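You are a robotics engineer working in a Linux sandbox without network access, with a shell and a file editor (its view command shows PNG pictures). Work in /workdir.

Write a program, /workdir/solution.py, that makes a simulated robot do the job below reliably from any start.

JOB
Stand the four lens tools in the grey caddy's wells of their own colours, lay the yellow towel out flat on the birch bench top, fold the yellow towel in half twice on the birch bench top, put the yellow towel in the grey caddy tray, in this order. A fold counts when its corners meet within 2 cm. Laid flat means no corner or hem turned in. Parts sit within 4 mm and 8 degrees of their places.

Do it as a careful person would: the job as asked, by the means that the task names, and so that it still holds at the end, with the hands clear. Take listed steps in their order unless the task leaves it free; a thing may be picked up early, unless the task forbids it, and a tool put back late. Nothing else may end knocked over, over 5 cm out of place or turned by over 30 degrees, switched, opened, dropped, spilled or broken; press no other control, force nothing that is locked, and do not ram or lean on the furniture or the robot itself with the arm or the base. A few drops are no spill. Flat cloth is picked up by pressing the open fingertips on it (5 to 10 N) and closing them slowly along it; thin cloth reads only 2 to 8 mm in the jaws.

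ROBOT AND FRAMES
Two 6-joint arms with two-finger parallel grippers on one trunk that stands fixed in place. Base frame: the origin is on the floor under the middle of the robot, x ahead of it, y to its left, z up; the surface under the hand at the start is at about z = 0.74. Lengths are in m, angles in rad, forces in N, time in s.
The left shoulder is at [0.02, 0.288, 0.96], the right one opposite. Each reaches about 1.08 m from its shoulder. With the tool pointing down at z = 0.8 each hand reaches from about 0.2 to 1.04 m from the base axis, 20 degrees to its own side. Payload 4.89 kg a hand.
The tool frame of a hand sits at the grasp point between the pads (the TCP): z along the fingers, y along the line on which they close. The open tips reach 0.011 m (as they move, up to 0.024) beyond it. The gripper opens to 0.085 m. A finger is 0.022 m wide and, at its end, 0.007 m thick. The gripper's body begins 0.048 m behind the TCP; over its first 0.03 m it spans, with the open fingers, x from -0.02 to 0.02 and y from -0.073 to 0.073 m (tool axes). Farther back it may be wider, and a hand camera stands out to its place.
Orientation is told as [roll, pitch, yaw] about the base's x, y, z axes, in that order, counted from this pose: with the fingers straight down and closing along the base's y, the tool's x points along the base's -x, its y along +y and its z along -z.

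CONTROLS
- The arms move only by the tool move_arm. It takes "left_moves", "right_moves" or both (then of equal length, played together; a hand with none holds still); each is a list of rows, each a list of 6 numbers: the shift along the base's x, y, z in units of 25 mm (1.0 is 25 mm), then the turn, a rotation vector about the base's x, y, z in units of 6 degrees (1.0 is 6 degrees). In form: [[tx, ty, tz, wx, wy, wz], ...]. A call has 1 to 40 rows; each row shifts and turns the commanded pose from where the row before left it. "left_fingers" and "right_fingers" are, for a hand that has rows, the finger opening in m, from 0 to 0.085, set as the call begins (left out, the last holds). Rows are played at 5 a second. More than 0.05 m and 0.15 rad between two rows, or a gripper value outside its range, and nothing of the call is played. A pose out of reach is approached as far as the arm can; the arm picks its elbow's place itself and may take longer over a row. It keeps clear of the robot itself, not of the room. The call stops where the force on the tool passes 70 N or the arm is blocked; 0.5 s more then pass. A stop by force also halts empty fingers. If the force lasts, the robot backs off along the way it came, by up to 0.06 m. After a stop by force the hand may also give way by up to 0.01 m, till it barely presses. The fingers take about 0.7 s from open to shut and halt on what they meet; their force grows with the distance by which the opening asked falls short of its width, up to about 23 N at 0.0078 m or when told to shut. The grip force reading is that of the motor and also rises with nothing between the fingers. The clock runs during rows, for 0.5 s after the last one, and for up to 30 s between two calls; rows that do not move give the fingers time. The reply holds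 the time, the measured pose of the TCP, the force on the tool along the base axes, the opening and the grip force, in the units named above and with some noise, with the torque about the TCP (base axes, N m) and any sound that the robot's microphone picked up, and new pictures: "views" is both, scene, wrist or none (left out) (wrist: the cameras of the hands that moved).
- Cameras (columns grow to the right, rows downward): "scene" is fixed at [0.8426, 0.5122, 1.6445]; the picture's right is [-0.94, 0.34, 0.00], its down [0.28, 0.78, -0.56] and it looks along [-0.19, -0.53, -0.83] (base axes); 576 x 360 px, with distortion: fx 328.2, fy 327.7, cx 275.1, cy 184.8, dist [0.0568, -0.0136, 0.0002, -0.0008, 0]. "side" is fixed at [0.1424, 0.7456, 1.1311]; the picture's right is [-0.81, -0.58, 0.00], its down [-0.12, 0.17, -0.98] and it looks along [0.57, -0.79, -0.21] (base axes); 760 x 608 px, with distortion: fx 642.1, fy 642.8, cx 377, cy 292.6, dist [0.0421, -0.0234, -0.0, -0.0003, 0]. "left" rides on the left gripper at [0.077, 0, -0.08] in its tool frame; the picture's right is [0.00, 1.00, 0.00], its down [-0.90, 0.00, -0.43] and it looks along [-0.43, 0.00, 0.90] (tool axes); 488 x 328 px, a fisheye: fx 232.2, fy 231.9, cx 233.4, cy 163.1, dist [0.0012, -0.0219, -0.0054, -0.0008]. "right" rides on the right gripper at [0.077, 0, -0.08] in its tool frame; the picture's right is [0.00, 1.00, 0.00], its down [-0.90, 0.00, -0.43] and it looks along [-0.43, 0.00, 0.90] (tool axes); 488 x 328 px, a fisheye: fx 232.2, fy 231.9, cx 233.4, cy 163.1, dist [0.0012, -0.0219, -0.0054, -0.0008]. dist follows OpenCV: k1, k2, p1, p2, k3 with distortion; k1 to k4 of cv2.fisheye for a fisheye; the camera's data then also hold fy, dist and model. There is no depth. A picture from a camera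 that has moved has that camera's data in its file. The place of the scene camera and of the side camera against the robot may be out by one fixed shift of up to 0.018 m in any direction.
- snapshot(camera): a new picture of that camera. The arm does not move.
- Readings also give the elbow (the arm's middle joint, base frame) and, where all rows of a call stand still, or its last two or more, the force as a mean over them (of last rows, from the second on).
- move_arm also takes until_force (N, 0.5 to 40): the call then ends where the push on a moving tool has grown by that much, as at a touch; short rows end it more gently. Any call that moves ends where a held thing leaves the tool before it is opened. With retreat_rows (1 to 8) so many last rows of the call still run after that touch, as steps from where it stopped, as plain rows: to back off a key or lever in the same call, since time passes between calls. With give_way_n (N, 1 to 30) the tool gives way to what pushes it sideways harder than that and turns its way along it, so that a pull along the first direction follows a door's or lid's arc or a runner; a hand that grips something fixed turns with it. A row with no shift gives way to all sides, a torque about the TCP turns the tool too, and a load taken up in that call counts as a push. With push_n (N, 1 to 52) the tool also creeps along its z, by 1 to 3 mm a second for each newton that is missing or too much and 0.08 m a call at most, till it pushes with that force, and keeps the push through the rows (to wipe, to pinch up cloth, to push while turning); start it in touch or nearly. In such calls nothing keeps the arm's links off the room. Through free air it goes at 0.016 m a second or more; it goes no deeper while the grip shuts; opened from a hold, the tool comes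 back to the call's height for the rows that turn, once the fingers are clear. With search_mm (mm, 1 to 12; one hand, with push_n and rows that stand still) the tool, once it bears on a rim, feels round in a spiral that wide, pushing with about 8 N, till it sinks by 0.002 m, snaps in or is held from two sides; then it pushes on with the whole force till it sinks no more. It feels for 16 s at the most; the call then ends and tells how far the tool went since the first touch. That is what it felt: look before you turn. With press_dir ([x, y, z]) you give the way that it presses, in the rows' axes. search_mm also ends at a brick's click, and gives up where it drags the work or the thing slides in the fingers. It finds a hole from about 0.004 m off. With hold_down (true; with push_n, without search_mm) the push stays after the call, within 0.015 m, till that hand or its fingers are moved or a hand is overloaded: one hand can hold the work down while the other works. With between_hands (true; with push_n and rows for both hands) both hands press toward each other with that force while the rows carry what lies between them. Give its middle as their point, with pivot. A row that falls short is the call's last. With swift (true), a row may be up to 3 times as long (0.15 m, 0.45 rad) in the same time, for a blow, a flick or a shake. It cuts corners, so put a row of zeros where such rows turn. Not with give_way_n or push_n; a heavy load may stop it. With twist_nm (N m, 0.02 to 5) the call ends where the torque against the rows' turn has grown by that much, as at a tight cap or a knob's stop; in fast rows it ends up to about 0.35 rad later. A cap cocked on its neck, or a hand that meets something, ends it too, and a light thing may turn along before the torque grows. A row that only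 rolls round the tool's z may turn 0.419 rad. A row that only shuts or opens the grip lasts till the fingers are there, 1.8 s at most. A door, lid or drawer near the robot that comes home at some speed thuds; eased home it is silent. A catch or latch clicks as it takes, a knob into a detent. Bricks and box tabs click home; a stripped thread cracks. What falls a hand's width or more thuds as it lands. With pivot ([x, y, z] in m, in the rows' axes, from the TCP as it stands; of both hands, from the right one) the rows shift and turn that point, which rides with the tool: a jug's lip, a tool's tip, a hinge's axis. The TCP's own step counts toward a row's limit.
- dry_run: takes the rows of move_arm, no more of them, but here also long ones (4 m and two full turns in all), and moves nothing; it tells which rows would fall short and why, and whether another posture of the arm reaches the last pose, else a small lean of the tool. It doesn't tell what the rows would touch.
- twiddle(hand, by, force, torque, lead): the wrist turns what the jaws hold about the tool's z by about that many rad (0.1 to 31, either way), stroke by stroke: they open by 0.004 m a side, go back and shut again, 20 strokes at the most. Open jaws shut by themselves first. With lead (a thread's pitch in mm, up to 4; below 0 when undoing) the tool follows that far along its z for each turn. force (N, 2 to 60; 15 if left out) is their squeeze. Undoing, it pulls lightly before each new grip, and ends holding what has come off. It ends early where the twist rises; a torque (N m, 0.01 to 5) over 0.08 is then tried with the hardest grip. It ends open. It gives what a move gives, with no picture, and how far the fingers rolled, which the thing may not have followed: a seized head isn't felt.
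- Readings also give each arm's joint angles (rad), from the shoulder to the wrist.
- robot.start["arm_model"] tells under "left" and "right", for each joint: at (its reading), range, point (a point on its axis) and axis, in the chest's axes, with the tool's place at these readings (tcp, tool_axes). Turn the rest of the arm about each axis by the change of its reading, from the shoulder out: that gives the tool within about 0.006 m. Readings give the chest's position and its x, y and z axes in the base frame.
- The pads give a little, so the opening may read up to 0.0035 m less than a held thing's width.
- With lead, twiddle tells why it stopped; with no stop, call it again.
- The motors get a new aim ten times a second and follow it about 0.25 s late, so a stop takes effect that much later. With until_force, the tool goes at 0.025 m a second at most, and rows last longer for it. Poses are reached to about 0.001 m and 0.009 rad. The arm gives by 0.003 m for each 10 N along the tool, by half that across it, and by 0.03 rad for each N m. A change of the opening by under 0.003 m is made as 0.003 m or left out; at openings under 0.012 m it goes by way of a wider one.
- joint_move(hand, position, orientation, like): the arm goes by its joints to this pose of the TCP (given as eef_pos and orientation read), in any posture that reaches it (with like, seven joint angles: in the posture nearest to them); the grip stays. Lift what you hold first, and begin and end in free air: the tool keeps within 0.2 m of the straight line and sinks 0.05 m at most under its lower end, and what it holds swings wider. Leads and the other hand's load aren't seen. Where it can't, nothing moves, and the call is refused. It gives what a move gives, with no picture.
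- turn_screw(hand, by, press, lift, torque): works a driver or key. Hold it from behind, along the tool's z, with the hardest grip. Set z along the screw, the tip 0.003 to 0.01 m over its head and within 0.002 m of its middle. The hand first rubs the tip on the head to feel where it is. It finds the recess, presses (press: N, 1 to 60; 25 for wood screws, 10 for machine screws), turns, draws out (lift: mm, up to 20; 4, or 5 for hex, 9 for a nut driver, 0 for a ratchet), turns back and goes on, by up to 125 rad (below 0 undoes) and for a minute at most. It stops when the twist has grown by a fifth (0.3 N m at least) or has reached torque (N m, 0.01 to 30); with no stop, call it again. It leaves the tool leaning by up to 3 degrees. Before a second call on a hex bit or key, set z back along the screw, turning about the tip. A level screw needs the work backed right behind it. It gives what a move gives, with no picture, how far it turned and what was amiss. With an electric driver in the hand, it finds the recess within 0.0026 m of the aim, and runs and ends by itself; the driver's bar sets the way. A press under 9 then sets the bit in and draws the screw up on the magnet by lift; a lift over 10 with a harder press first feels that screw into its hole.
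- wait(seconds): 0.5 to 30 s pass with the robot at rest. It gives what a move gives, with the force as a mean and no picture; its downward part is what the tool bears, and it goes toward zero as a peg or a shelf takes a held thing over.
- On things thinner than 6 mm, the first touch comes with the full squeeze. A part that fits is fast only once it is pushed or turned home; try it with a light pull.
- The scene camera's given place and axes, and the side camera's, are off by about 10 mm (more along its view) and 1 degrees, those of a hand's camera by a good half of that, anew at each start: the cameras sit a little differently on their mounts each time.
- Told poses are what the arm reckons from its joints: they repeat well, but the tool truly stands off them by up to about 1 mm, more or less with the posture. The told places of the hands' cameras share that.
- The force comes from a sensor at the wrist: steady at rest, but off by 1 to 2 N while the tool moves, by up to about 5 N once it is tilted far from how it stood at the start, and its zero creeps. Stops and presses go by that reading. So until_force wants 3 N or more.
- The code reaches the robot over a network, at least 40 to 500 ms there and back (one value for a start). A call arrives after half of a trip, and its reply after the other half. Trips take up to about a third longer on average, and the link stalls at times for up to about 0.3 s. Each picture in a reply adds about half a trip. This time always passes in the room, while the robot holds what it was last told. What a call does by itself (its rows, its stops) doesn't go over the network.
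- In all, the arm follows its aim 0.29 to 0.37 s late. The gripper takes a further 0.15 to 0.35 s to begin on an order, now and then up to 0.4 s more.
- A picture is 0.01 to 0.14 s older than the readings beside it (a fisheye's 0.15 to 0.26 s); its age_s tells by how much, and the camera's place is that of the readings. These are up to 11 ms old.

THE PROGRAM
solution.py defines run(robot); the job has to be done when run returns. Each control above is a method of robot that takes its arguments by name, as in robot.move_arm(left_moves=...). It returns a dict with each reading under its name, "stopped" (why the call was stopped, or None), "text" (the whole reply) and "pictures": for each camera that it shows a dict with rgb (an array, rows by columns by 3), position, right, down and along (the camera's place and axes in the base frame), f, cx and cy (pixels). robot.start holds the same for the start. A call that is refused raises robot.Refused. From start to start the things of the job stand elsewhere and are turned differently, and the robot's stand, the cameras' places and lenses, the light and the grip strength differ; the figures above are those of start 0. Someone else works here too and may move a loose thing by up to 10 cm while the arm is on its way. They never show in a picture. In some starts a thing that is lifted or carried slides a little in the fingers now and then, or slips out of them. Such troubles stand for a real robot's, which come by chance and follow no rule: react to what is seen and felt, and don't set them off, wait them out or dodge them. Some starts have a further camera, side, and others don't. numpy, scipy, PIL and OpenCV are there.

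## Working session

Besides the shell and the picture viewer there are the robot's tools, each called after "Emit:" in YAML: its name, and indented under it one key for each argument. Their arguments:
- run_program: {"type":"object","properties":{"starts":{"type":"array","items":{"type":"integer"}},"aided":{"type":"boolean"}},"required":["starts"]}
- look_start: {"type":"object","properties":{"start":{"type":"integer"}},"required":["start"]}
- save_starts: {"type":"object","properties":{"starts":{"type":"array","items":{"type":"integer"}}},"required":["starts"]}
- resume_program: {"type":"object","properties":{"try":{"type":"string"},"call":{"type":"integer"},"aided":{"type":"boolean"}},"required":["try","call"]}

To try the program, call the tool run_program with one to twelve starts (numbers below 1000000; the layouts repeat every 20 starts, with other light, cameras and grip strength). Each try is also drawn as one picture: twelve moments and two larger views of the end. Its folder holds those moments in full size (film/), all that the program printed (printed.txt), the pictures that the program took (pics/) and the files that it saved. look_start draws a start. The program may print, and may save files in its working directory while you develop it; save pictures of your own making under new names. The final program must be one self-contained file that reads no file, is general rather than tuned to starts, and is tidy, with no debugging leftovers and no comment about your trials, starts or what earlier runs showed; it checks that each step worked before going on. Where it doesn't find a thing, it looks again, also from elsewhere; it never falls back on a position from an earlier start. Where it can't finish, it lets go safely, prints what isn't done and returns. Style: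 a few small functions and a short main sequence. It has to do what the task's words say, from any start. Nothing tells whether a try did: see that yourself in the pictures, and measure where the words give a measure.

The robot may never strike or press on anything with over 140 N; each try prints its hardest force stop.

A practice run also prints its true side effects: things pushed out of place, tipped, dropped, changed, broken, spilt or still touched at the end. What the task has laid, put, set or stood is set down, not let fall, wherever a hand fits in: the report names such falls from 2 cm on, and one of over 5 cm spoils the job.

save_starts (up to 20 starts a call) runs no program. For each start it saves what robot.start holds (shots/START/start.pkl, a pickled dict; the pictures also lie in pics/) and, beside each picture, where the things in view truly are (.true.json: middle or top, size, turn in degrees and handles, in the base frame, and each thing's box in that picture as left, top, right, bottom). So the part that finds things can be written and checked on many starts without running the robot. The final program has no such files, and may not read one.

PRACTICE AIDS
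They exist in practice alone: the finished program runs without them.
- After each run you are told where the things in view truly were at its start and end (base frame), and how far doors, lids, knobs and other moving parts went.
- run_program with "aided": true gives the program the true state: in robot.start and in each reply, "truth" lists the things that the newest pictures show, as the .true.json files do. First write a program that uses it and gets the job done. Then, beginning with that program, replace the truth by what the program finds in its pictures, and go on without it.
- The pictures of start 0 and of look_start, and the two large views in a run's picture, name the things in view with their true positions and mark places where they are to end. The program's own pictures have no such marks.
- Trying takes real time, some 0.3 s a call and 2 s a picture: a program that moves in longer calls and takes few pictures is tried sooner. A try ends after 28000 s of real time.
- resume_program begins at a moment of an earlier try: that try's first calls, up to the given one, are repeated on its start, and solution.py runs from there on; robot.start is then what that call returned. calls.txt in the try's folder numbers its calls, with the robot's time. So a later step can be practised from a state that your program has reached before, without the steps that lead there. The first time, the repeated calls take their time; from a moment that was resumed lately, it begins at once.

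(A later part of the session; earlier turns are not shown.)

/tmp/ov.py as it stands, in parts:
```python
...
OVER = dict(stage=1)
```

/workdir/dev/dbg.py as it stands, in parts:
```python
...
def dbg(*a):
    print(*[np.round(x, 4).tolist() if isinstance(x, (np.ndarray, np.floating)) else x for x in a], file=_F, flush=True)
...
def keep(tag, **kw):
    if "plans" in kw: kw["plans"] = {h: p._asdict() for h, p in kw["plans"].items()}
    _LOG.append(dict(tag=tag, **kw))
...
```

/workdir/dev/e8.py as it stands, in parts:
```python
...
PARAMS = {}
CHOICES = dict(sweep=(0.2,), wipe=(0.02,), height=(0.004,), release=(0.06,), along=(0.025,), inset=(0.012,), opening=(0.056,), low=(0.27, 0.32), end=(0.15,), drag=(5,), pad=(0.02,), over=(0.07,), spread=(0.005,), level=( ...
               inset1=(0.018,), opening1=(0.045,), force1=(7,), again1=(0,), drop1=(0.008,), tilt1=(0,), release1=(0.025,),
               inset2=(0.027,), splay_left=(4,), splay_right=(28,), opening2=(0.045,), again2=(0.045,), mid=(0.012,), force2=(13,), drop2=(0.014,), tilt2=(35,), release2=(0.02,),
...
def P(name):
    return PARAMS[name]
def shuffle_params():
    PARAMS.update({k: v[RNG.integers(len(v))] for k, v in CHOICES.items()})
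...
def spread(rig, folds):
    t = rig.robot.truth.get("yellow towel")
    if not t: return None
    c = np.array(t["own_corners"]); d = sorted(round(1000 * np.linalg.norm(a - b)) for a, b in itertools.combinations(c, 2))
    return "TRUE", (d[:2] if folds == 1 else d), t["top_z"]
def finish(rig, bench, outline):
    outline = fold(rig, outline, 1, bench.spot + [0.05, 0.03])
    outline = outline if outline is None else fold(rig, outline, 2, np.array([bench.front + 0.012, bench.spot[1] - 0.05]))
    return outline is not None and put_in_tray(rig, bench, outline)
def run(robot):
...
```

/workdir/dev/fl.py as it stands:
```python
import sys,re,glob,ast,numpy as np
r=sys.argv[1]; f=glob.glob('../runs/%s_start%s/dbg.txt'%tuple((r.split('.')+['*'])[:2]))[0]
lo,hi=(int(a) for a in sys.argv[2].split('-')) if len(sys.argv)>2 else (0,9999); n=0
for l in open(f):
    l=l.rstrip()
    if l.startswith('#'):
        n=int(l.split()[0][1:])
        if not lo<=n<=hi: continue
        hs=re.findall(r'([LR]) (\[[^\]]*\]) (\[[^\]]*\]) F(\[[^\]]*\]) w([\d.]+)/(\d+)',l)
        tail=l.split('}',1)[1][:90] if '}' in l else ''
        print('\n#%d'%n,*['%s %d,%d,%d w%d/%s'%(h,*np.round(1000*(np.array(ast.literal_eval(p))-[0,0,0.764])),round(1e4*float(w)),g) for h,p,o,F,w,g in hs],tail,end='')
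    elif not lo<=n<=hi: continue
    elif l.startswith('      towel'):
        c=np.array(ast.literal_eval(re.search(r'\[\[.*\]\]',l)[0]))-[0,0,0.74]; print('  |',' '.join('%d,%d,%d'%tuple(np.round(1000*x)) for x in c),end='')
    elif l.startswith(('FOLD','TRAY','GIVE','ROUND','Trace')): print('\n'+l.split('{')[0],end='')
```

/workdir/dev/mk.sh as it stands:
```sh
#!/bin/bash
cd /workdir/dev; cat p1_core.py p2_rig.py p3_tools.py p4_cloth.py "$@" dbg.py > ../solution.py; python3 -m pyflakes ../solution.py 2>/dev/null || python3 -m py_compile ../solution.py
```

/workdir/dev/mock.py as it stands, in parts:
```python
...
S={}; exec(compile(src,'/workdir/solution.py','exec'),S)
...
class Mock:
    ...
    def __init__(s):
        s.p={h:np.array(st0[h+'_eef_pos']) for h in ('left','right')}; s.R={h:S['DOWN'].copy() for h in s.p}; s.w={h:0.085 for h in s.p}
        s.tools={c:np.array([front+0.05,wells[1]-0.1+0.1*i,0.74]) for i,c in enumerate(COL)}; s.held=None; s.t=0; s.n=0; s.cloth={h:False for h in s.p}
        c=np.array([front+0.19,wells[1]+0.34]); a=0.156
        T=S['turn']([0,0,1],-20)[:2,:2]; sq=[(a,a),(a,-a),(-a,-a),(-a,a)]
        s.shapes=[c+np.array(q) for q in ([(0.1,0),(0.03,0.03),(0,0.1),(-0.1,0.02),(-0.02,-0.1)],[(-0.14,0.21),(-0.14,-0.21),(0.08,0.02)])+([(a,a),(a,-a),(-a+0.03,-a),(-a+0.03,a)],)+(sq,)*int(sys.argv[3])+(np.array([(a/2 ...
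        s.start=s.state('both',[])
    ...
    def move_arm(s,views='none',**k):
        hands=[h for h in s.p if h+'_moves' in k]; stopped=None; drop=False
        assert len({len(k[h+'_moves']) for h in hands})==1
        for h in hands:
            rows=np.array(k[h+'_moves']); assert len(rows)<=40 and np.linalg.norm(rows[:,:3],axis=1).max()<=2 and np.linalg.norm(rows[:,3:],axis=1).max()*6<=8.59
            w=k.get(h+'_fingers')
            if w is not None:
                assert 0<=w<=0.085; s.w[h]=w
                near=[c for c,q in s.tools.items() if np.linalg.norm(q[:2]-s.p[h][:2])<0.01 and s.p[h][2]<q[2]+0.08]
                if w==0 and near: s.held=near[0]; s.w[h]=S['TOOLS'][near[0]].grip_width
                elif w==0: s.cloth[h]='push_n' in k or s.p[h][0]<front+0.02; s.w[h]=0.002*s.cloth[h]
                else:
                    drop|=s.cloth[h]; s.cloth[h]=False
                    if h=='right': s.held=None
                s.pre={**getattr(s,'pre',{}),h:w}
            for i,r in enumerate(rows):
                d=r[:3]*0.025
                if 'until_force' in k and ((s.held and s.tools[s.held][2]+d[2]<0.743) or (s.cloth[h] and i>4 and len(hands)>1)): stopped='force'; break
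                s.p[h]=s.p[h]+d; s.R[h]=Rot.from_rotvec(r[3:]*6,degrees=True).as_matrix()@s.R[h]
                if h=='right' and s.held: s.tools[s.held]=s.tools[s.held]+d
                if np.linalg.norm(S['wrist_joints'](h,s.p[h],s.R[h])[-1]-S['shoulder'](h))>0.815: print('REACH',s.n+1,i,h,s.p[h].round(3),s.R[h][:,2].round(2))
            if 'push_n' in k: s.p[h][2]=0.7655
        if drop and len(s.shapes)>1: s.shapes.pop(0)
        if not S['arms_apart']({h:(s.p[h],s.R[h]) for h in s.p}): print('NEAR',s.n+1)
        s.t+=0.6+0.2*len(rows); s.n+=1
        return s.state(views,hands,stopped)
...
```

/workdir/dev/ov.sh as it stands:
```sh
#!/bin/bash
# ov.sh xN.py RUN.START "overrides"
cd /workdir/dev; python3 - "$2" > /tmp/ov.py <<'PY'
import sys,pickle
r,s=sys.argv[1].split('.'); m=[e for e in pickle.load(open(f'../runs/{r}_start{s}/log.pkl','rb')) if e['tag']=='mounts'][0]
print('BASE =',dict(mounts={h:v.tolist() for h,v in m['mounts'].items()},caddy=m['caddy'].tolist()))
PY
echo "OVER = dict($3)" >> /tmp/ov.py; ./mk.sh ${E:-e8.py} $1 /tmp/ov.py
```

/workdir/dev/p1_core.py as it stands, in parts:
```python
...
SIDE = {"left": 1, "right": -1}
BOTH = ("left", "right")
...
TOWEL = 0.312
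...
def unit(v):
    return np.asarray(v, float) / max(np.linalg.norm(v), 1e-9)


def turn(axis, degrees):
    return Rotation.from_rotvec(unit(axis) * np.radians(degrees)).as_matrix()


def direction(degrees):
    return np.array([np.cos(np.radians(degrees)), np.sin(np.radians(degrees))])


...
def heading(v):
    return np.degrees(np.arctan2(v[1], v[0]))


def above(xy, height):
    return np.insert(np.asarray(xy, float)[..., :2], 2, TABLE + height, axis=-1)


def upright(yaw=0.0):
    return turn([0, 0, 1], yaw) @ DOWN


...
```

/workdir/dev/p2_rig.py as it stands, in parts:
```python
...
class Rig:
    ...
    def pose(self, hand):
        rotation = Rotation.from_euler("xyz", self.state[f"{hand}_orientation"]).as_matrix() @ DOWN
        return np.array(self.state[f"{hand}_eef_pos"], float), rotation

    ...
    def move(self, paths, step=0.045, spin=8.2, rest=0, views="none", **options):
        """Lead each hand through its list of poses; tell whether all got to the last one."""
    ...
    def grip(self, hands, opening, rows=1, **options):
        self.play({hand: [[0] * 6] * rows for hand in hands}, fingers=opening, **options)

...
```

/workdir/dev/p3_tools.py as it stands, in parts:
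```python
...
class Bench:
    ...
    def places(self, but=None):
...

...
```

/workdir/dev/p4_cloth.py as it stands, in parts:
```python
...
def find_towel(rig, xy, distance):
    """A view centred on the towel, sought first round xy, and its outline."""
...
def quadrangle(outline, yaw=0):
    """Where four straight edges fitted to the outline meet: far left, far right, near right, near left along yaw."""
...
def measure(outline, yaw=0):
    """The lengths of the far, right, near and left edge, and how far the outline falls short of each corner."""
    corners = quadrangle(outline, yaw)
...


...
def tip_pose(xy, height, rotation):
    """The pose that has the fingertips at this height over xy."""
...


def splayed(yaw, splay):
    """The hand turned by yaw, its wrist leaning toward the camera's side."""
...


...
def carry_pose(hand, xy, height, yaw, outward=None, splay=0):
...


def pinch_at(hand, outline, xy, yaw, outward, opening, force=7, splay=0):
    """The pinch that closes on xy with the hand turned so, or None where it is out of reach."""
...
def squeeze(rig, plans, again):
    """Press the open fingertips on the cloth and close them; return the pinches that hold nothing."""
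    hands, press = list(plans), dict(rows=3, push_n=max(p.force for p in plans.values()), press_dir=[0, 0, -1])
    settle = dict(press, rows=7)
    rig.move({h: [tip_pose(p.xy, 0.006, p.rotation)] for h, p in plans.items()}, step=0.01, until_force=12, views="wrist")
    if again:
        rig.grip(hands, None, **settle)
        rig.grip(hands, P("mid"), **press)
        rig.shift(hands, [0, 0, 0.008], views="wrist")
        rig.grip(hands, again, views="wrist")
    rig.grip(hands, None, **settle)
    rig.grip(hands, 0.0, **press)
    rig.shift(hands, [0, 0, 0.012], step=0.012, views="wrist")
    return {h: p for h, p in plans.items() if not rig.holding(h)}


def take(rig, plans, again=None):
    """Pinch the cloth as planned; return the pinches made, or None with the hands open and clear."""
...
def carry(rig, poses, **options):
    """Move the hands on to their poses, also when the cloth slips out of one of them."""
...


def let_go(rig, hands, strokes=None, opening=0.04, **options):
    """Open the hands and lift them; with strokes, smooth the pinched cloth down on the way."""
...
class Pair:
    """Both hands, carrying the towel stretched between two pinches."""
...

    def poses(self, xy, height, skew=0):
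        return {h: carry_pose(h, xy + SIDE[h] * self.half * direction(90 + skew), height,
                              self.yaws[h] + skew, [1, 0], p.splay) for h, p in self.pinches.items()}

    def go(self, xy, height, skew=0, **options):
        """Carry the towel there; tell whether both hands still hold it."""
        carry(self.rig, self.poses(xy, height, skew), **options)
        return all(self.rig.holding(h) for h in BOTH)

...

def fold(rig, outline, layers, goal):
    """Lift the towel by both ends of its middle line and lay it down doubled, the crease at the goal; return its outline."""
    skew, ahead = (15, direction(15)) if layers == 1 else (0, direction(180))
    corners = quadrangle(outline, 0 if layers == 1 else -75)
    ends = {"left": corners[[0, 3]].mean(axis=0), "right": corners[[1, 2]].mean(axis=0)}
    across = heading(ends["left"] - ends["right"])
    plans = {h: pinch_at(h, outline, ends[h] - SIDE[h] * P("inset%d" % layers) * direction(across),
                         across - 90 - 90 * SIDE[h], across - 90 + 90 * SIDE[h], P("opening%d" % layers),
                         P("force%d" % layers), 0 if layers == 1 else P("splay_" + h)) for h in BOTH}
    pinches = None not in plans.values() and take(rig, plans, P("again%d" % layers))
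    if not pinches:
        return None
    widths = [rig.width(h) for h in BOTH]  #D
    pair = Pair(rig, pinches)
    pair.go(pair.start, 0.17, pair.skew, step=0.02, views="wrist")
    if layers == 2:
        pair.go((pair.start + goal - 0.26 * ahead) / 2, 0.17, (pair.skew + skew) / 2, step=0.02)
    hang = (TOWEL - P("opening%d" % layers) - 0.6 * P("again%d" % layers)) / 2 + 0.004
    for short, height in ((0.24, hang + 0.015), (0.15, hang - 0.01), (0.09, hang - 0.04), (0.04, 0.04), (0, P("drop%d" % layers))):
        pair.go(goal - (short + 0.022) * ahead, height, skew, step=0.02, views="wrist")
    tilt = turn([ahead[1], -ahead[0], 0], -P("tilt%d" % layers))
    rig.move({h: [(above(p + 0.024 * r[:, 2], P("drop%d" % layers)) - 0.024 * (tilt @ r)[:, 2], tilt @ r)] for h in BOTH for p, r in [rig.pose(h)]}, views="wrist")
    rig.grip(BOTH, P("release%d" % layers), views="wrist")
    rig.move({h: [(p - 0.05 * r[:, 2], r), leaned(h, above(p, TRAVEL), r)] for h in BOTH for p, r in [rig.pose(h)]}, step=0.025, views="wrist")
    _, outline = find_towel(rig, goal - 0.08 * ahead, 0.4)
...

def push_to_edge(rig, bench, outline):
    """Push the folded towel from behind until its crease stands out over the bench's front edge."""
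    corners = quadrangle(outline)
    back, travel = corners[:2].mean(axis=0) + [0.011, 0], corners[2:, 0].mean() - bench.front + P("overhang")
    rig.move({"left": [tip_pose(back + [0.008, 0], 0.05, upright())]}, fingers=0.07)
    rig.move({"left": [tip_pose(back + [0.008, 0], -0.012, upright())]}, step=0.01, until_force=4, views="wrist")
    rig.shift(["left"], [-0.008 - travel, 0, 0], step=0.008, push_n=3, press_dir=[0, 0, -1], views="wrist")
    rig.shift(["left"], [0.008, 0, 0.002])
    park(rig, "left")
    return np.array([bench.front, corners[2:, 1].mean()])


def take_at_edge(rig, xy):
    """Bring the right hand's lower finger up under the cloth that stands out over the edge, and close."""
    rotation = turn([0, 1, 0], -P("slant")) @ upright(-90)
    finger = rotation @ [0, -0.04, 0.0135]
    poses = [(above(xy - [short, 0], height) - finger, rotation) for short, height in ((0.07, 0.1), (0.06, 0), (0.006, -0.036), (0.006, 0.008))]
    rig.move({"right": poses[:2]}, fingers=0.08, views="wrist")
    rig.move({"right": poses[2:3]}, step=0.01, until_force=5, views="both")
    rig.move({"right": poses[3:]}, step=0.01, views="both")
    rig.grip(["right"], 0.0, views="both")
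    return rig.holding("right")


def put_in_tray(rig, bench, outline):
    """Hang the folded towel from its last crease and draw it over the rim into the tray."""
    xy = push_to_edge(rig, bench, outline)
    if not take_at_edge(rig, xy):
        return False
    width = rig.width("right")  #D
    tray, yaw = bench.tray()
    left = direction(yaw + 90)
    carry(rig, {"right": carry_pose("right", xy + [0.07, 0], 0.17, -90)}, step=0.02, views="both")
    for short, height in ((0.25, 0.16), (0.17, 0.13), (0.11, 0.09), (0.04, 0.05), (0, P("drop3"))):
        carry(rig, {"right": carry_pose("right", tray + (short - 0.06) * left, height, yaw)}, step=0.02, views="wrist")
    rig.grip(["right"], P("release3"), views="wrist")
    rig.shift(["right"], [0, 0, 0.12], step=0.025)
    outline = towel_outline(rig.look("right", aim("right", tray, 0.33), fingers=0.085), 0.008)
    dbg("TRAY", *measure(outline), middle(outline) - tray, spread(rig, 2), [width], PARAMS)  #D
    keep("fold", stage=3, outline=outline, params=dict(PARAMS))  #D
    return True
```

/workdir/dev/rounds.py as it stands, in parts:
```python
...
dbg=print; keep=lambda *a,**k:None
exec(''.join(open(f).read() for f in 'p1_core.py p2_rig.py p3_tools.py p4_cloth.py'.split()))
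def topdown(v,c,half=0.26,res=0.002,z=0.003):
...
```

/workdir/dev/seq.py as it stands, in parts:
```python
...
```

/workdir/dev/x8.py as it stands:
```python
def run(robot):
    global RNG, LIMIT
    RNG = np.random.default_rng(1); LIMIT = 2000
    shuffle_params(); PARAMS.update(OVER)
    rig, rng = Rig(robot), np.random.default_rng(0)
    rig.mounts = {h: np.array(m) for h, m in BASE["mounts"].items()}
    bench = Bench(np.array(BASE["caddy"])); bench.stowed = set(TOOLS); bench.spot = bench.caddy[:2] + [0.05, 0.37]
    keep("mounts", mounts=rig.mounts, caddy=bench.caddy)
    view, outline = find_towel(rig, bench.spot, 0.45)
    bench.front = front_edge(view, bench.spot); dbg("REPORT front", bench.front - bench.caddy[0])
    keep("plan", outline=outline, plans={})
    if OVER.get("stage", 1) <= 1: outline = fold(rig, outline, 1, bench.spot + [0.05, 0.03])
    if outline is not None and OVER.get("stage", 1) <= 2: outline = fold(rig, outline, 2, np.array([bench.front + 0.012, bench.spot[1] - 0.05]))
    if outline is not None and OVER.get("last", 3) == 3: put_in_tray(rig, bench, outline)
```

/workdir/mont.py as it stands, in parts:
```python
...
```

```bash
cd /workdir/dev; python3 fl.py 032 | cut -c1-220
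```

```text
#1 L 790,219,333 w853/0 R 603,-250,256 w853/0   | 965,329,1 652,346,1 632,34,3 942,40,1
#2 L 809,322,51 w451/0 R 789,49,50 w451/0 
#3 L 808,321,6 w451/0 R 784,44,6 w451/0 
#4 L 808,321,-1 w456/0 R 784,44,-1 w456/1 
#5 L 808,320,2 w24/35 R 785,44,2 w27/7 
#6 L 808,321,9 w24/34 R 784,44,9 w27/7   | 938,341,1 671,348,1 648,35,4 920,33,1
#7 L 808,320,170 w24/34 R 784,44,170 w27/7   | 804,346,33 800,337,31 753,32,31 784,41,32
#8 L 514,315,152 w24/35 R 586,47,152 w27/7   | 502,338,14 495,328,13 554,25,15 588,45,14
#9 L 601,339,128 w24/35 R 673,70,128 w27/7   | 558,353,6 552,343,-4 616,43,3 641,63,1
#10 L 658,354,98 w24/34 R 731,86,97 w27/7   | 578,355,4 568,345,1 651,50,15 656,59,7
#11 L 707,368,40 w24/34 R 780,99,41 w27/7   | 587,360,6 579,352,3 661,51,18 663,60,9
#12 L 746,377,8 w24/35 R 819,104,9 w27/6   | 613,367,6 607,361,5 689,58,17 691,67,8
#13 L 746,377,8 w24/34 R 819,104,7 w27/7 
#14 L 746,377,7 w251/0 R 819,104,7 w248/0   | 610,364,6 604,357,4 688,58,17 690,67,8
#15 L 746,378,136 w251/0 R 818,104,136 w248/0   | 609,364,6 604,357,4 688,58,17 690,67,8
#16 L 783,228,282 w853/0 R 577,-250,257 w853/0 
FOLD1 [0.3182, 0.1585, 0.3204, 0.1585] [0.0104, 0.0011, 0.001, 0.0077] ('TRUE', [9, 13], 0.759) [0.0024, 0.0027] 
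#17 L 772,242,50 w451/0 R 658,213,51 w451/0 
#18 L 767,244,7 w451/0 R 656,213,9 w451/0   | 609,364,7 604,357,5 688,58,17 690,67,8
#19 L 767,244,0 w459/2 R 656,213,2 w459/2 
#20 L 768,244,3 w124/3 R 655,215,4 w111/2 
#21 L 767,244,3 w119/0 R 655,213,5 w108/1   | 612,346,5 606,340,4 683,74,15 689,79,8
#22 L 767,244,4 w448/0 R 656,212,4 w448/0   | 608,360,6 603,353,4 684,68,15 690,73,8
#23 L 767,244,0 w456/2 R 656,212,2 w456/2 
#24 L 768,244,3 w59/16 R 656,213,5 w32/35 
#25 L 767,244,9 w32/35 R 656,212,8 w32/34   | 622,348,6 617,342,5 662,91,13 673,92,7
#26 L 767,244,169 w32/35 R 656,212,172 w32/34   | 672,224,13 645,233,41 640,197,42 648,218,46
#27 L 806,241,171 w32/35 R 736,150,174 w32/35 
#28 L 834,222,140 w27/35 R 834,106,140 w32/35   | 800,142,1 820,117,7 850,91,10 827,104,13
#29 L 744,222,115 w27/35 R 744,107,117 w32/35   | 798,149,1 762,100,1 803,84,8 793,95,8
#30 L 684,222,84 w27/35 R 684,106,86 w32/35   | 790,158,8 742,93,1 766,81,14 762,89,7
#31 L 634,223,41 w27/34 R 634,107,43 w32/34   | 767,147,10 730,90,1 747,83,12 745,93,6
#32 L 595,223,15 w27/35 R 594,106,16 w32/35   | 739,145,14 705,89,1 713,77,12 717,92,7
#33 L 581,222,9 w27/35 R 582,106,8 w27/34   | 742,149,13 709,91,1 717,80,13 721,96,8
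#34 L 581,222,9 w200/0 R 582,106,7 w200/0   | 742,148,13 709,91,1 717,80,13 721,95,8
#35 L 581,223,136 w200/0 R 582,106,135 w200/0 
#36 L 708,170,282 w853/0 R 502,-250,257 w853/0 
FOLD2 [0.1841, 0.1583, 0.1559, 0.1641] [0.0235, 0.0063, 0.0005, 0.0022] ('TRUE', [14, 16, 18, 57, 67, 72], 0.768) [0.0032, 0.0032] 
```

```bash
cd /workdir/dev; python3 seq.py 6 0.9 032.8:left,right:18,21,22,25,26,28,30,32,33,34,35
```

```text
(no output)
```

View /tmp/a.png

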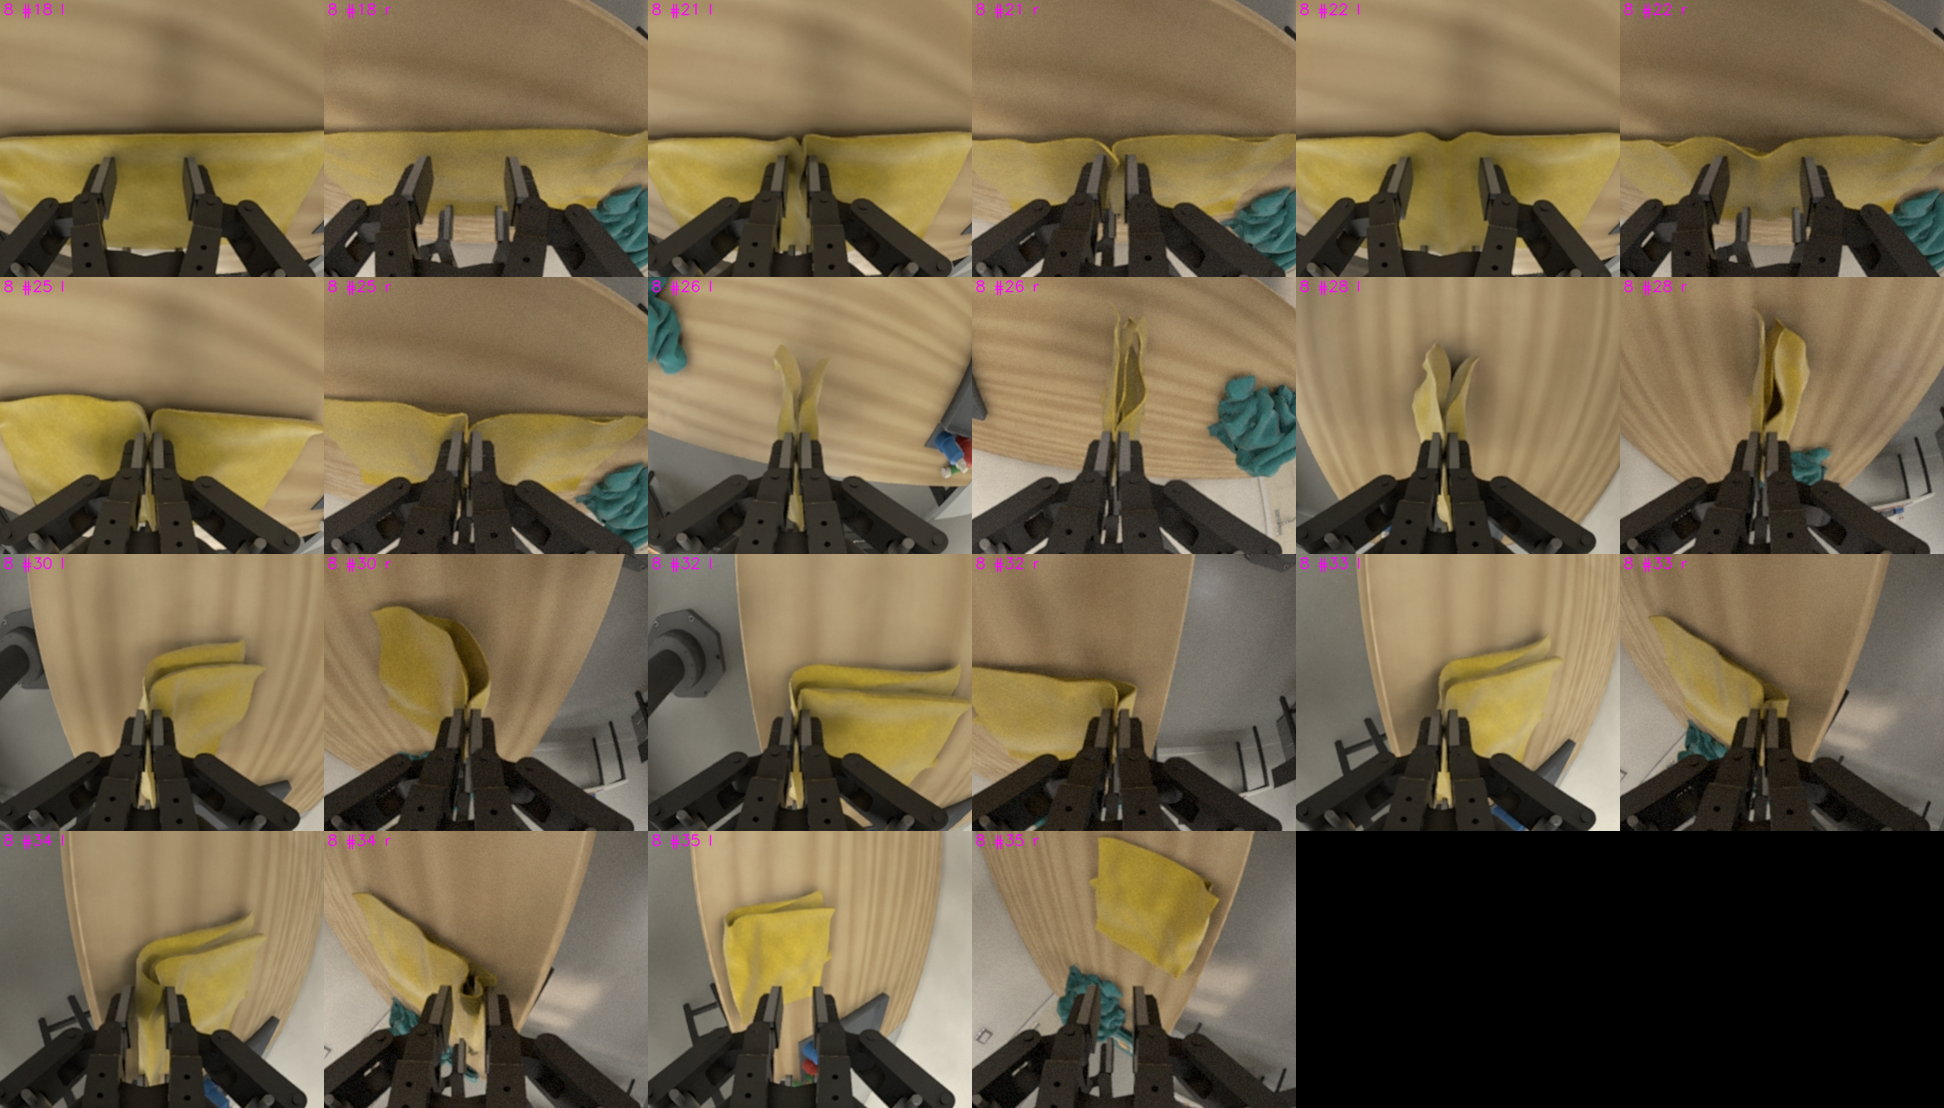

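```bash
cd /workdir/dev; python3 - <<'EOF'
s=open('p4_cloth.py').read()
s=s.replace('''    rig.grip(hands, 0.0, **press)
''','''    rig.grip(hands, PARAMS.get("shut", 0.0), **press)
''')
s=s.replace('''    pinches = None not in plans.values() and take(rig, plans, P("again%d" % layers))
''','''    PARAMS["shut"] = P("shut%d" % layers)  #D
    pinches = None not in plans.values() and take(rig, plans, P("again%d" % layers))
    PARAMS["shut"] = 0.0  #D
''')
s=s.replace('''    if layers == 2:
        pair.go((pair''','''    if PARAMS.get("stop"): return None  #D
    if layers == 2:
        pair.go((pair''')
open('p4_cloth.py','w').write(s)
s=open('e8.py').read()
s=s.replace("again1=(0,),","again1=(0,), shut1=(0.0,), shut2=(0.006,),")
open('e8.py','w').write(s)
s=open('x8.py').read()
s=s.replace("    shuffle_params(); PARAMS.update(OVER)\n","""    try:
        lines = open("/workdir/dev/queue.txt").read().strip().split("\\n"); open("/workdir/dev/queue.txt", "w").write("\\n".join(lines[1:]))
        OVER.update(eval("dict(%s)" % lines[0]))
    except Exception as e: dbg("REPORT no queue", e)
    dbg("REPORT", _time.strftime("%X"), OVER)
    shuffle_params(); PARAMS.update(OVER)
""")
open('x8.py','w').write(s)
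EOF
cat > queue.txt <<'EOF'
shut2=0.006, opening2=0.052
shut2=0.008, opening2=0.06
EOF
./ov.sh x8.py 021.8 "stage=2, stop=1, again2=0"
```

```text
(no output)
```

Emit:
resume_program:
  try: "023_start8"
  call: 151
  aided: true

```text
start 8: the program ran to its end; ended at 436 s after 8 calls; force stops 0; side effects: lens towel is still touched; picture: runs/033_start8/film.png
truly, at the start (base frame, m): blue spray bottle middle [0.616, -0.183, 0.787], turned 16.0 degrees; red blower middle [0.58, 0.147, 0.796], turned 15.0 degrees; green swab tube middle [0.636, -0.287, 0.78], turned -158.0 degrees; orange brush middle [0.598, -0.082, 0.781], turned -56.0 degrees; yellow towel middle [0.769, 0.212, 0.759], its own corners [[0.795, 0.225, 0.745], [0.88, 0.221, 0.757], [0.708, 0.121, 0.741], [0.648, 0.191, 0.741]], 26% lying open; birch bench top top [0.902, 0.35, 0.74], turned -90.0 degrees; grey caddy tray top [0.845, -0.15, 0.744], turned -90.0 degrees; grey caddy middle [0.817, -0.15, 0.753], turned -90.0 degrees; teal t-shirt middle [0.792, 0.563, 0.784], its own corners (two of the hem, then the upper outer ends) [[0.698, 0.555, 0.743], [0.802, 0.581, 0.742], [0.711, 0.434, 0.752], [0.723, 0.622, 0.741]], the middle of its top edge [0.902, 0.531, 0.745], 12% lying open
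truly, at the end (base frame, m): blue spray bottle middle [0.704, -0.067, 0.791], turned 16.0 degrees; red blower middle [0.705, -0.127, 0.8], turned -30.0 degrees; green swab tube middle [0.642, -0.171, 0.753], turned -147.0 degrees; orange brush middle [0.704, -0.237, 0.785], turned -63.0 degrees; yellow towel middle [0.78, 0.255, 0.82], its own corners [[0.793, 0.304, 0.741], [0.767, 0.297, 0.741], [0.73, 0.196, 0.741], [0.766, 0.202, 0.75]], 14% lying open; birch bench top top [0.902, 0.35, 0.74], turned -90.0 degrees; grey caddy tray top [0.845, -0.15, 0.744], turned -90.0 degrees; teal t-shirt middle [0.792, 0.563, 0.784], its own corners (two of the hem, then the upper outer ends) [[0.698, 0.555, 0.743], [0.802, 0.581, 0.742], [0.711, 0.434, 0.752], [0.723, 0.622, 0.741]], the middle of its top edge [0.902, 0.531, 0.745], 12% lying open; grey caddy middle [0.817, -0.15, 0.753], turned -90.0 degrees
```

Emit:
resume_program:
  try: "023_start8"
  call: 151
  aided: true

```text
start 8: the program ran to its end; ended at 435 s after 7 calls; force stops 0; side effects: lens towel is still touched; picture: runs/034_start8/film.png
truly, at the start (base frame, m): blue spray bottle middle [0.616, -0.183, 0.787], turned 16.0 degrees; red blower middle [0.58, 0.147, 0.796], turned 15.0 degrees; green swab tube middle [0.636, -0.287, 0.78], turned -158.0 degrees; orange brush middle [0.598, -0.082, 0.781], turned -56.0 degrees; yellow towel middle [0.769, 0.212, 0.759], its own corners [[0.795, 0.225, 0.745], [0.88, 0.221, 0.757], [0.708, 0.121, 0.741], [0.648, 0.191, 0.741]], 26% lying open; birch bench top top [0.902, 0.35, 0.74], turned -90.0 degrees; grey caddy tray top [0.845, -0.15, 0.744], turned -90.0 degrees; grey caddy middle [0.817, -0.15, 0.753],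 turned -90.0 degrees; teal t-shirt middle [0.792, 0.563, 0.784], its own corners (two of the hem, then the upper outer ends) [[0.698, 0.555, 0.743], [0.802, 0.581, 0.742], [0.711, 0.434, 0.752], [0.723, 0.622, 0.741]], the middle of its top edge [0.902, 0.531, 0.745], 12% lying open
truly, at the end (base frame, m): blue spray bottle middle [0.704, -0.067, 0.791], turned 16.0 degrees; red blower middle [0.705, -0.127, 0.8], turned -30.0 degrees; green swab tube middle [0.642, -0.171, 0.753], turned -147.0 degrees; orange brush middle [0.704, -0.237, 0.785], turned -63.0 degrees; yellow towel middle [0.756, 0.248, 0.834], its own corners [[0.77, 0.298, 0.742], [0.668, 0.226, 0.782], [0.667, 0.194, 0.776], [0.753, 0.225, 0.749]], 11% lying open; birch bench top top [0.902, 0.35, 0.74], turned -90.0 degrees; grey caddy tray top [0.845, -0.15, 0.744], turned -90.0 degrees; teal t-shirt middle [0.792, 0.563, 0.784], its own corners (two of the hem, then the upper outer ends) [[0.698, 0.555, 0.743], [0.802, 0.581, 0.742], [0.711, 0.434, 0.752], [0.723, 0.622, 0.741]], the middle of its top edge [0.902, 0.531, 0.745], 12% lying open; grey caddy middle [0.817, -0.15, 0.753], turned -90.0 degrees
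```

```bash
cd /workdir/dev; for r in 033 034; do grep REPORT ../runs/${r}_*/dbg.txt; python3 fl.py $r | cut -c1-220; done
```

```text
REPORT 16:49:55 {'stage': 2, 'stop': 1, 'again2': 0, 'shut2': 0.006, 'opening2': 0.052}
REPORT front -0.143

#1 L 790,219,334 w853/0 R 603,-250,256 w853/0   | 625,375,6 621,370,5 705,67,14 710,77,7
#2 L 787,255,51 w524/0 R 674,225,53 w521/0 
#3 L 784,255,7 w524/0 R 673,222,9 w521/0 
#4 L 785,255,-2 w537/3 R 673,222,1 w532/3 
#5 L 785,254,3 w105/16 R 674,222,4 w41/5 
#6 L 784,255,8 w97/13 R 673,221,7 w27/16   | 639,360,5 635,356,5 678,97,11 701,94,9
#7 L 783,255,112 w92/12 R 672,221,113 w51/0  stopped in row 6 (right hand): the held thing left the tool; the commanded pose is now th  | 720,343,5 709,334,2 704,144,10 731,144,10
#8 L 784,255,170 w92/13 R 672,222,172 w51/0   | 793,304,1 767,297,1 729,196,1 766,202,10
REPORT 16:52:51 {'stage': 2, 'stop': 1, 'again2': 0, 'shut2': 0.008, 'opening2': 0.06}
REPORT front -0.143

#1 L 791,218,334 w853/0 R 604,-250,256 w853/0   | 625,375,6 621,370,5 705,67,14 710,77,7
#2 L 787,255,51 w605/0 R 674,224,53 w599/0 
#3 L 784,254,7 w605/0 R 671,224,8 w599/0 
#4 L 784,254,-3 w616/3 R 672,225,-1 w613/3 
#5 L 785,255,3 w116/17 R 672,225,4 w116/13 
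#6 L 784,254,8 w81/0 R 672,225,7 w111/12   | 637,351,5 634,346,5 690,92,15 696,100,8
#7 L 784,255,171 w81/1 R 671,226,172 w111/12   | 767,297,2 666,232,41 670,186,38 751,225,9
```

```bash
cd /workdir/dev; cp p4_cloth.py old/p4_sym2.py; python3 - <<'EOF'
s=open('p4_cloth.py').read()
i=s.index('def fold(rig'); j=s.index('def push_to_edge')
s=s[:i]+'''def see_fold(rig, xy, stage):
    _, outline = find_towel(rig, xy, 0.4)
    sides, gaps = measure(outline)
    dbg("FOLD%d" % stage, sides, gaps, spread(rig, stage), [0], PARAMS)  #D
    keep("fold", stage=stage, outline=outline, params=dict(PARAMS))  #D
    return outline if abs(sides / TOWEL - ([0.5, 1 / stage] * 2)).max() < 0.08 else None


def fold_once(rig, bench, outline):
    """Lift the towel by both ends of its middle line and lay it down doubled, one end out over the bench's edge."""
    corners = quadrangle(outline)
    ends = {"left": corners[[0, 3]].mean(axis=0), "right": corners[[1, 2]].mean(axis=0)}
    across = heading(ends["left"] - ends["right"])
    plans = {h: pinch_at(h, outline, ends[h] - SIDE[h] * P("inset1") * direction(across), across,
                         across - 90 + 90 * SIDE[h], P("opening1"), P("force1")) for h in BOTH}
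    pinches = None not in plans.values() and take(rig, plans)
    if not pinches:
        return None
    pair = Pair(rig, pinches)
    goal = np.array([bench.front + TOWEL / 2 - P("overhang1"), bench.spot[1] - 0.09])
    pair.go(pair.start, 0.17, pair.skew, step=0.02, views="wrist")
    pair.go(goal + [0.02, 0.15], 0.17, -45, step=0.03, lean=15)
    for short, height in ((0.24, 0.152), (0.15, 0.127), (0.09, 0.097), (0.04, 0.04), (0, P("drop1"))):
        pair.go(goal + [0, short], height, -90, step=0.02, views="wrist", lean=25)
    rig.grip(BOTH, P("release1"), views="wrist")
    rig.move({h: [(p + [0, 0, 0.04] - 0.04 * r[:, 2], r)] for h in BOTH for p, r in [rig.pose(h)]}, step=0.025, views="wrist")
    return see_fold(rig, goal + [0, 0.06], 1)


def slanted(hand, slant, splay):
    return turn([0, 1, 0], -slant) @ splayed(-90 * SIDE[hand], splay)


def take_at_edge(rig, front, places, turns):
    """Bring each hand's lower finger up under the cloth that stands out over the bench's edge, and close."""
    def poses(*stations):
        return {h: [(above([front - short, places[h]], height) - r @ [0, -0.04 * np.sign(r[2, 1]), 0.0135], r)
                    for short, height in stations] for h, r in turns.items()}

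    rig.move(poses((0.07, 0.12), (0.06, 0)), fingers=0.08, views="wrist")
    rig.move(poses((P("short"), -0.036)), step=0.01, until_force=5, views="both")
    rig.move(poses((P("short"), 0.008)), step=0.01, views="both")
    rig.grip(list(turns), 0.0, views="both")
    return all(map(rig.holding, turns))


def fold_again(rig, bench, outline):
    """Take the doubled towel's near corners by their faces and lay them on its far corners."""
    corners = quadrangle(outline)
    near, far = ({h: corners[i] - [0, SIDE[h] * P("inset2")] for h, i in zip(BOTH, ends)} for ends in ((3, 2), (0, 1)))
    if not take_at_edge(rig, bench.front, {h: near[h][1] for h in BOTH}, {h: slanted(h, P("slant"), 16) for h in BOTH}):
        return let_go(rig, BOTH)
    def poses(angle, radius, slant):
        x, z = radius * direction(angle)
        return {h: tip_pose((near[h] + far[h]) / 2 + x * unit(far[h] - near[h]), z - 0.012, slanted(h, slant, 16)) for h in BOTH}
    for angle, slant in ((150, 50), (120, 40), (90, 20), (60, 0), (35, -10), (18, -20), (P("angle2"), P("slant2"))):
        carry(rig, poses(angle, P("radius"), slant), step=0.015, views="wrist")
    rig.grip(BOTH, P("release2"), views="wrist")
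    rig.move({h: [(p + [0.01, 0, 0.04] - 0.04 * r[:, 2], r)] for h in BOTH for p, r in [rig.pose(h)]}, step=0.025, views="wrist")
    return see_fold(rig, corners[:2].mean(axis=0) - [0.08, 0], 2)


'''+s[j:]
i=s.rindex('def take_at_edge'); j=s.index('def put_in_tray')
s=s[:i]+s[j:]
s=s.replace('if not take_at_edge(rig, xy):','if not take_at_edge(rig, bench.front, {"right": xy[1]}, {"right": slanted("left", P("slant"), 0)}):')
s=s.replace('''    def poses(self, xy, height, skew=0):
        return {h: carry_pose(h, xy + SIDE[h] * self.half * direction(90 + skew), height,
                              self.yaws[h] + skew, [1, 0], p.splay) for h, p in self.pinches.items()}

    def go(self, xy, height, skew=0, **options):
        """Carry the towel there; tell whether both hands still hold it."""
        carry(self.rig, self.poses(xy, height, skew), **options)
''','''    def poses(self, xy, height, skew=0, lean=0):
        poses = {h: carry_pose(h, xy + SIDE[h] * self.half * direction(90 + skew), height,
                               self.yaws[h] + skew, [1, 0], p.splay) for h, p in self.pinches.items()}
        if lean:
            poses["right"] = tip_pose(xy - self.half * direction(90 + skew), height, turn([*direction(90 + skew), 0], lean) @ upright(self.yaws["right"] + skew))
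        return poses

    def go(self, xy, height, skew=0, lean=0, **options):
        """Carry the towel there; tell whether both hands still hold it."""
        carry(self.rig, self.poses(xy, height, skew, lean), **options)
''')
open('p4_cloth.py','w').write(s)
s=open('e8.py').read()
i=s.index("               inset1="); j=s.index("def P(")
s=s[:i]+'''               inset1=(0.018,), opening1=(0.045,), force1=(7,), drop1=(0.008,), release1=(0.025,), overhang1=(0.028,), short=(0.008,),
               inset2=(0.017,), radius=(0.133,), angle2=(7,), slant2=(-25,), release2=(0.03,),
               overhang=(0.028,), slant=(50,), drop3=(0.018,), release3=(0.04,))
'''+s[j:]
i=s.index("    outline = fold(rig, outline, 1"); j=s.index("    return outline is not None and put")
s=s[:i]+'''    outline = fold_once(rig, bench, outline)
    outline = outline if outline is None else fold_again(rig, bench, outline)
'''+s[j:]
open('e8.py','w').write(s)
s=open('x8.py').read()
s=s.replace("fold(rig, outline, 1, bench.spot + [0.05, 0.03])","fold_once(rig, bench, outline)").replace("fold(rig, outline, 2, np.array([bench.front + 0.012, bench.spot[1] - 0.05]))","fold_again(rig, bench, outline)")
open('x8.py','w').write(s)
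s=open('mock.py').read()
s=s.replace("np.array([(a/2,a),(a/2,-a),(-a/2,-a),(-a/2,a)])@S['turn']([0,0,1],-15)[:2,:2]+[-0.03,0.04],np.array(sq)/2+[-0.098,-0.02]","np.array([(a,a/2),(a,-a/2),(-a,-a/2),(-a,a/2)])+[-0.062,0.0],np.array(sq)/2+[0.016,0.0]")
s=s.replace("s.p[h][0]<front+0.02","s.p[h][0]<front+0.03")
open('mock.py','w').write(s)
EOF
python3 - <<'EOF'
import numpy as np
exec(open('/workdir/dev/p1_core.py').read())
print((turn([*direction(0),0],25)@upright(0))[:,2])
EOF
./mk.sh e8.py; for a in "0.95 0.3" "0.75 0.3"; do python3 mock.py $a 1 | tail; done;  grep -A42 "^FOLD1" /tmp/mock/dbg.txt | sed 's/F\[[^]]*\]//g' | cut -c1-150 | tail -42 | head -30
```

```text
[ 0.          0.42261826 -0.90630779]
REACH 150 8 right [0.909 0.062 0.84 ] [-0.32  0.33 -0.89]
REACH 150 9 right [0.911 0.061 0.848] [-0.41  0.28 -0.87]
REACH 151 0 left [0.905 0.212 0.865] [-0.37 -0.28 -0.89]
REACH 151 1 left [0.897 0.205 0.882] [-0.33 -0.28 -0.9 ]
REACH 151 2 left [0.89  0.199 0.898] [-0.29 -0.27 -0.92]
REACH 151 3 left [0.883 0.192 0.915] [-0.25 -0.26 -0.93]
REACH 151 0 right [0.891 0.035 0.862] [-0.36  0.28 -0.89]
REACH 151 1 right [0.871 0.009 0.877] [-0.32  0.28 -0.9 ]
REACH 151 2 right [ 0.851 -0.016  0.891] [-0.28  0.28 -0.92]
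done
done
FOLD1 [0.1548, 0.3104, 0.1555, 0.3104] [0.0024, 0.0003, 0.0015, 0.001] None [0] {'sweep': 0.2, 'wipe': 0.02, 'height': 0.004, 'release': 0.06, 'along'
#138 t=265.4 r=12 17 L [0.3728, 0.204, 0.779] [51, -10, -102]  w0.0800/0 R [0.3728, 0.0751, 0.779] [-51, -10, 102]  w0.0800/0 {'views': 'wrist', 'left
#139 t=267.4 r=12 7 L [0.4247, 0.204, 0.743] [51, -10, -102]  w0.0800/0 R [0.4247, 0.075, 0.743] [-51, -10, 102]  w0.0800/0 {'views': 'both', 'until_f
#140 t=269.0 r=12 5 L [0.4248, 0.204, 0.787] [51, -10, -102]  w0.0800/0 R [0.4248, 0.0751, 0.787] [-51, -10, 102]  w0.0800/0 {'views': 'both'} 
#141 t=269.8 r=12 1 L [0.4248, 0.204, 0.787] [51, -10, -102]  w0.0020/30 R [0.4248, 0.0751, 0.787] [-51, -10, 102]  w0.0020/30 {'views': 'both', 'left
#142 t=271.0 r=12 3 L [0.4121, 0.2069, 0.8204] [51, -10, -102]  w0.0020/30 R [0.4118, 0.0722, 0.8205] [-51, -10, 102]  w0.0020/30 {'views': 'wrist'} 
#143 t=272.6 r=12 5 L [0.4637, 0.2068, 0.8709] [41, -12, -100]  w0.0020/30 R [0.4633, 0.0722, 0.8708] [-41, -12, 100]  w0.0020/30 {'views': 'wrist'} 
#144 t=274.4 r=12 6 L [0.5371, 0.2067, 0.8897] [21, -15, -96]  w0.0020/30 R [0.5368, 0.0724, 0.8897] [-21, -15, 96]  w0.0020/30 {'views': 'wrist'} 
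#145 t=276.2 r=12 6 L [0.6115, 0.2067, 0.8693] [0, -16, -90]  w0.0020/30 R [0.6111, 0.0724, 0.8693] [0, -16, 90]  w0.0020/30 {'views': 'wrist'} 
#146 t=277.6 r=12 4 L [0.658, 0.2066, 0.832] [-10, -16, -87]  w0.0020/30 R [0.6576, 0.0724, 0.832] [10, -16, 87]  w0.0020/30 {'views': 'wrist'} 
#147 t=278.8 r=12 3 L [0.6794, 0.2066, 0.7978] [-21, -15, -84]  w0.0020/30 R [0.679, 0.0725, 0.7978] [21, -15, 84]  w0.0020/30 {'views': 'wrist'} 
#148 t=279.8 r=12 2 L [0.6867, 0.2066, 0.7729] [-26, -14, -83]  w0.0020/30 R [0.6865, 0.0725, 0.7729] [26, -14, 83]  w0.0020/30 {'views': 'wrist'} 
#149 t=280.6 r=12 1 L [0.6867, 0.2066, 0.7729] [-26, -14, -83]  w0.0300/0 R [0.6865, 0.0725, 0.7729] [26, -14, 83]  w0.0300/0 {'views': 'wrist', 'left
#150 t=282.0 r=12 4 L [0.713, 0.2176, 0.8477] [-26, -14, -83]  w0.0300/0 R [0.7127, 0.0614, 0.8477] [26, -14, 83]  w0.0300/0 {'views': 'wrist'} 
#151 t=285.4 r=12 14 L [0.6759, 0.1395, 1.0458] [0, 12, 0]  w0.0850/0 R [0.47, -0.25, 1.02] [0, 0, 0]  w0.0850/0 {'views': 'wrist', 'left_fingers': 0.
FOLD2 [0.1554, 0.1549, 0.1545, 0.1548] [0.0012, 0.0013, 0.0004, 0.0015] None [0] {'sweep': 0.2, 'wipe': 0.02, 'height': 0.004, 'release': 0.06, 'along
#152 t=287.2 r=12 6 L [0.7189, 0.1392, 0.814] [0, 0, 0]  w0.0700/0 {'left_fingers': 0.07} 
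#153 t=289.2 r=13 7 L [0.7189, 0.1392, 0.752] [0, 0, 0]  w0.0700/0 {'views': 'wrist', 'until_force': 4} 
#154 t=294.0 r=13 21 L [0.5548, 0.1392, 0.7655] [0, 0, 0]  w0.0700/0 {'views': 'wrist', 'push_n': 3, 'press_dir': [0, 0, -1]} 
#155 t=294.8 r=13 1 L [0.5628, 0.1392, 0.7675] [0, 0, 0]  w0.0700/0 {} 
#156 t=297.8 r=13 12 L [0.5, 0.48, 1.01] [0, 0, 0]  w0.0700/0 {} 
#157 t=301.6 r=13 16 R [0.3724, 0.1407, 0.7794] [50, 0, -90]  w0.0800/0 {'views': 'wrist', 'right_fingers': 0.08} 
#158 t=303.6 r=13 7 R [0.4243, 0.1407, 0.7433] [50, 0, -90]  w0.0800/0 {'views': 'both', 'until_force': 5} 
#159 t=305.2 r=13 5 R [0.4244, 0.1406, 0.7873] [50, 0, -90]  w0.0800/0 {'views': 'both'} 
#160 t=306.0 r=13 1 R [0.4244, 0.1406, 0.7873] [50, 0, -90]  w0.0020/30 {'views': 'both', 'right_fingers': 0.0} 
#161 t=308.2 r=13 8 R [0.487, 0.1407, 0.934] [0, 0, -90]  w0.0020/30 {'views': 'both'} 
#162 t=311.4 r=13 13 R [0.6927, -0.0103, 0.924] [0, 0, 0]  w0.0020/30 {'views': 'wrist'} 
#163 t=313.0 r=13 5 R [0.6926, -0.0903, 0.894] [0, 0, 0]  w0.0020/30 {'views': 'wrist'} 
#164 t=314.4 r=13 4 R [0.6925, -0.1503, 0.854] [0, 0, 0]  w0.0020/30 {'views': 'wrist'} 
#165 t=316.0 r=13 5 R [0.6924, -0.2203, 0.814] [0, 0, 0]  w0.0020/30 {'views': 'wrist'} 
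```

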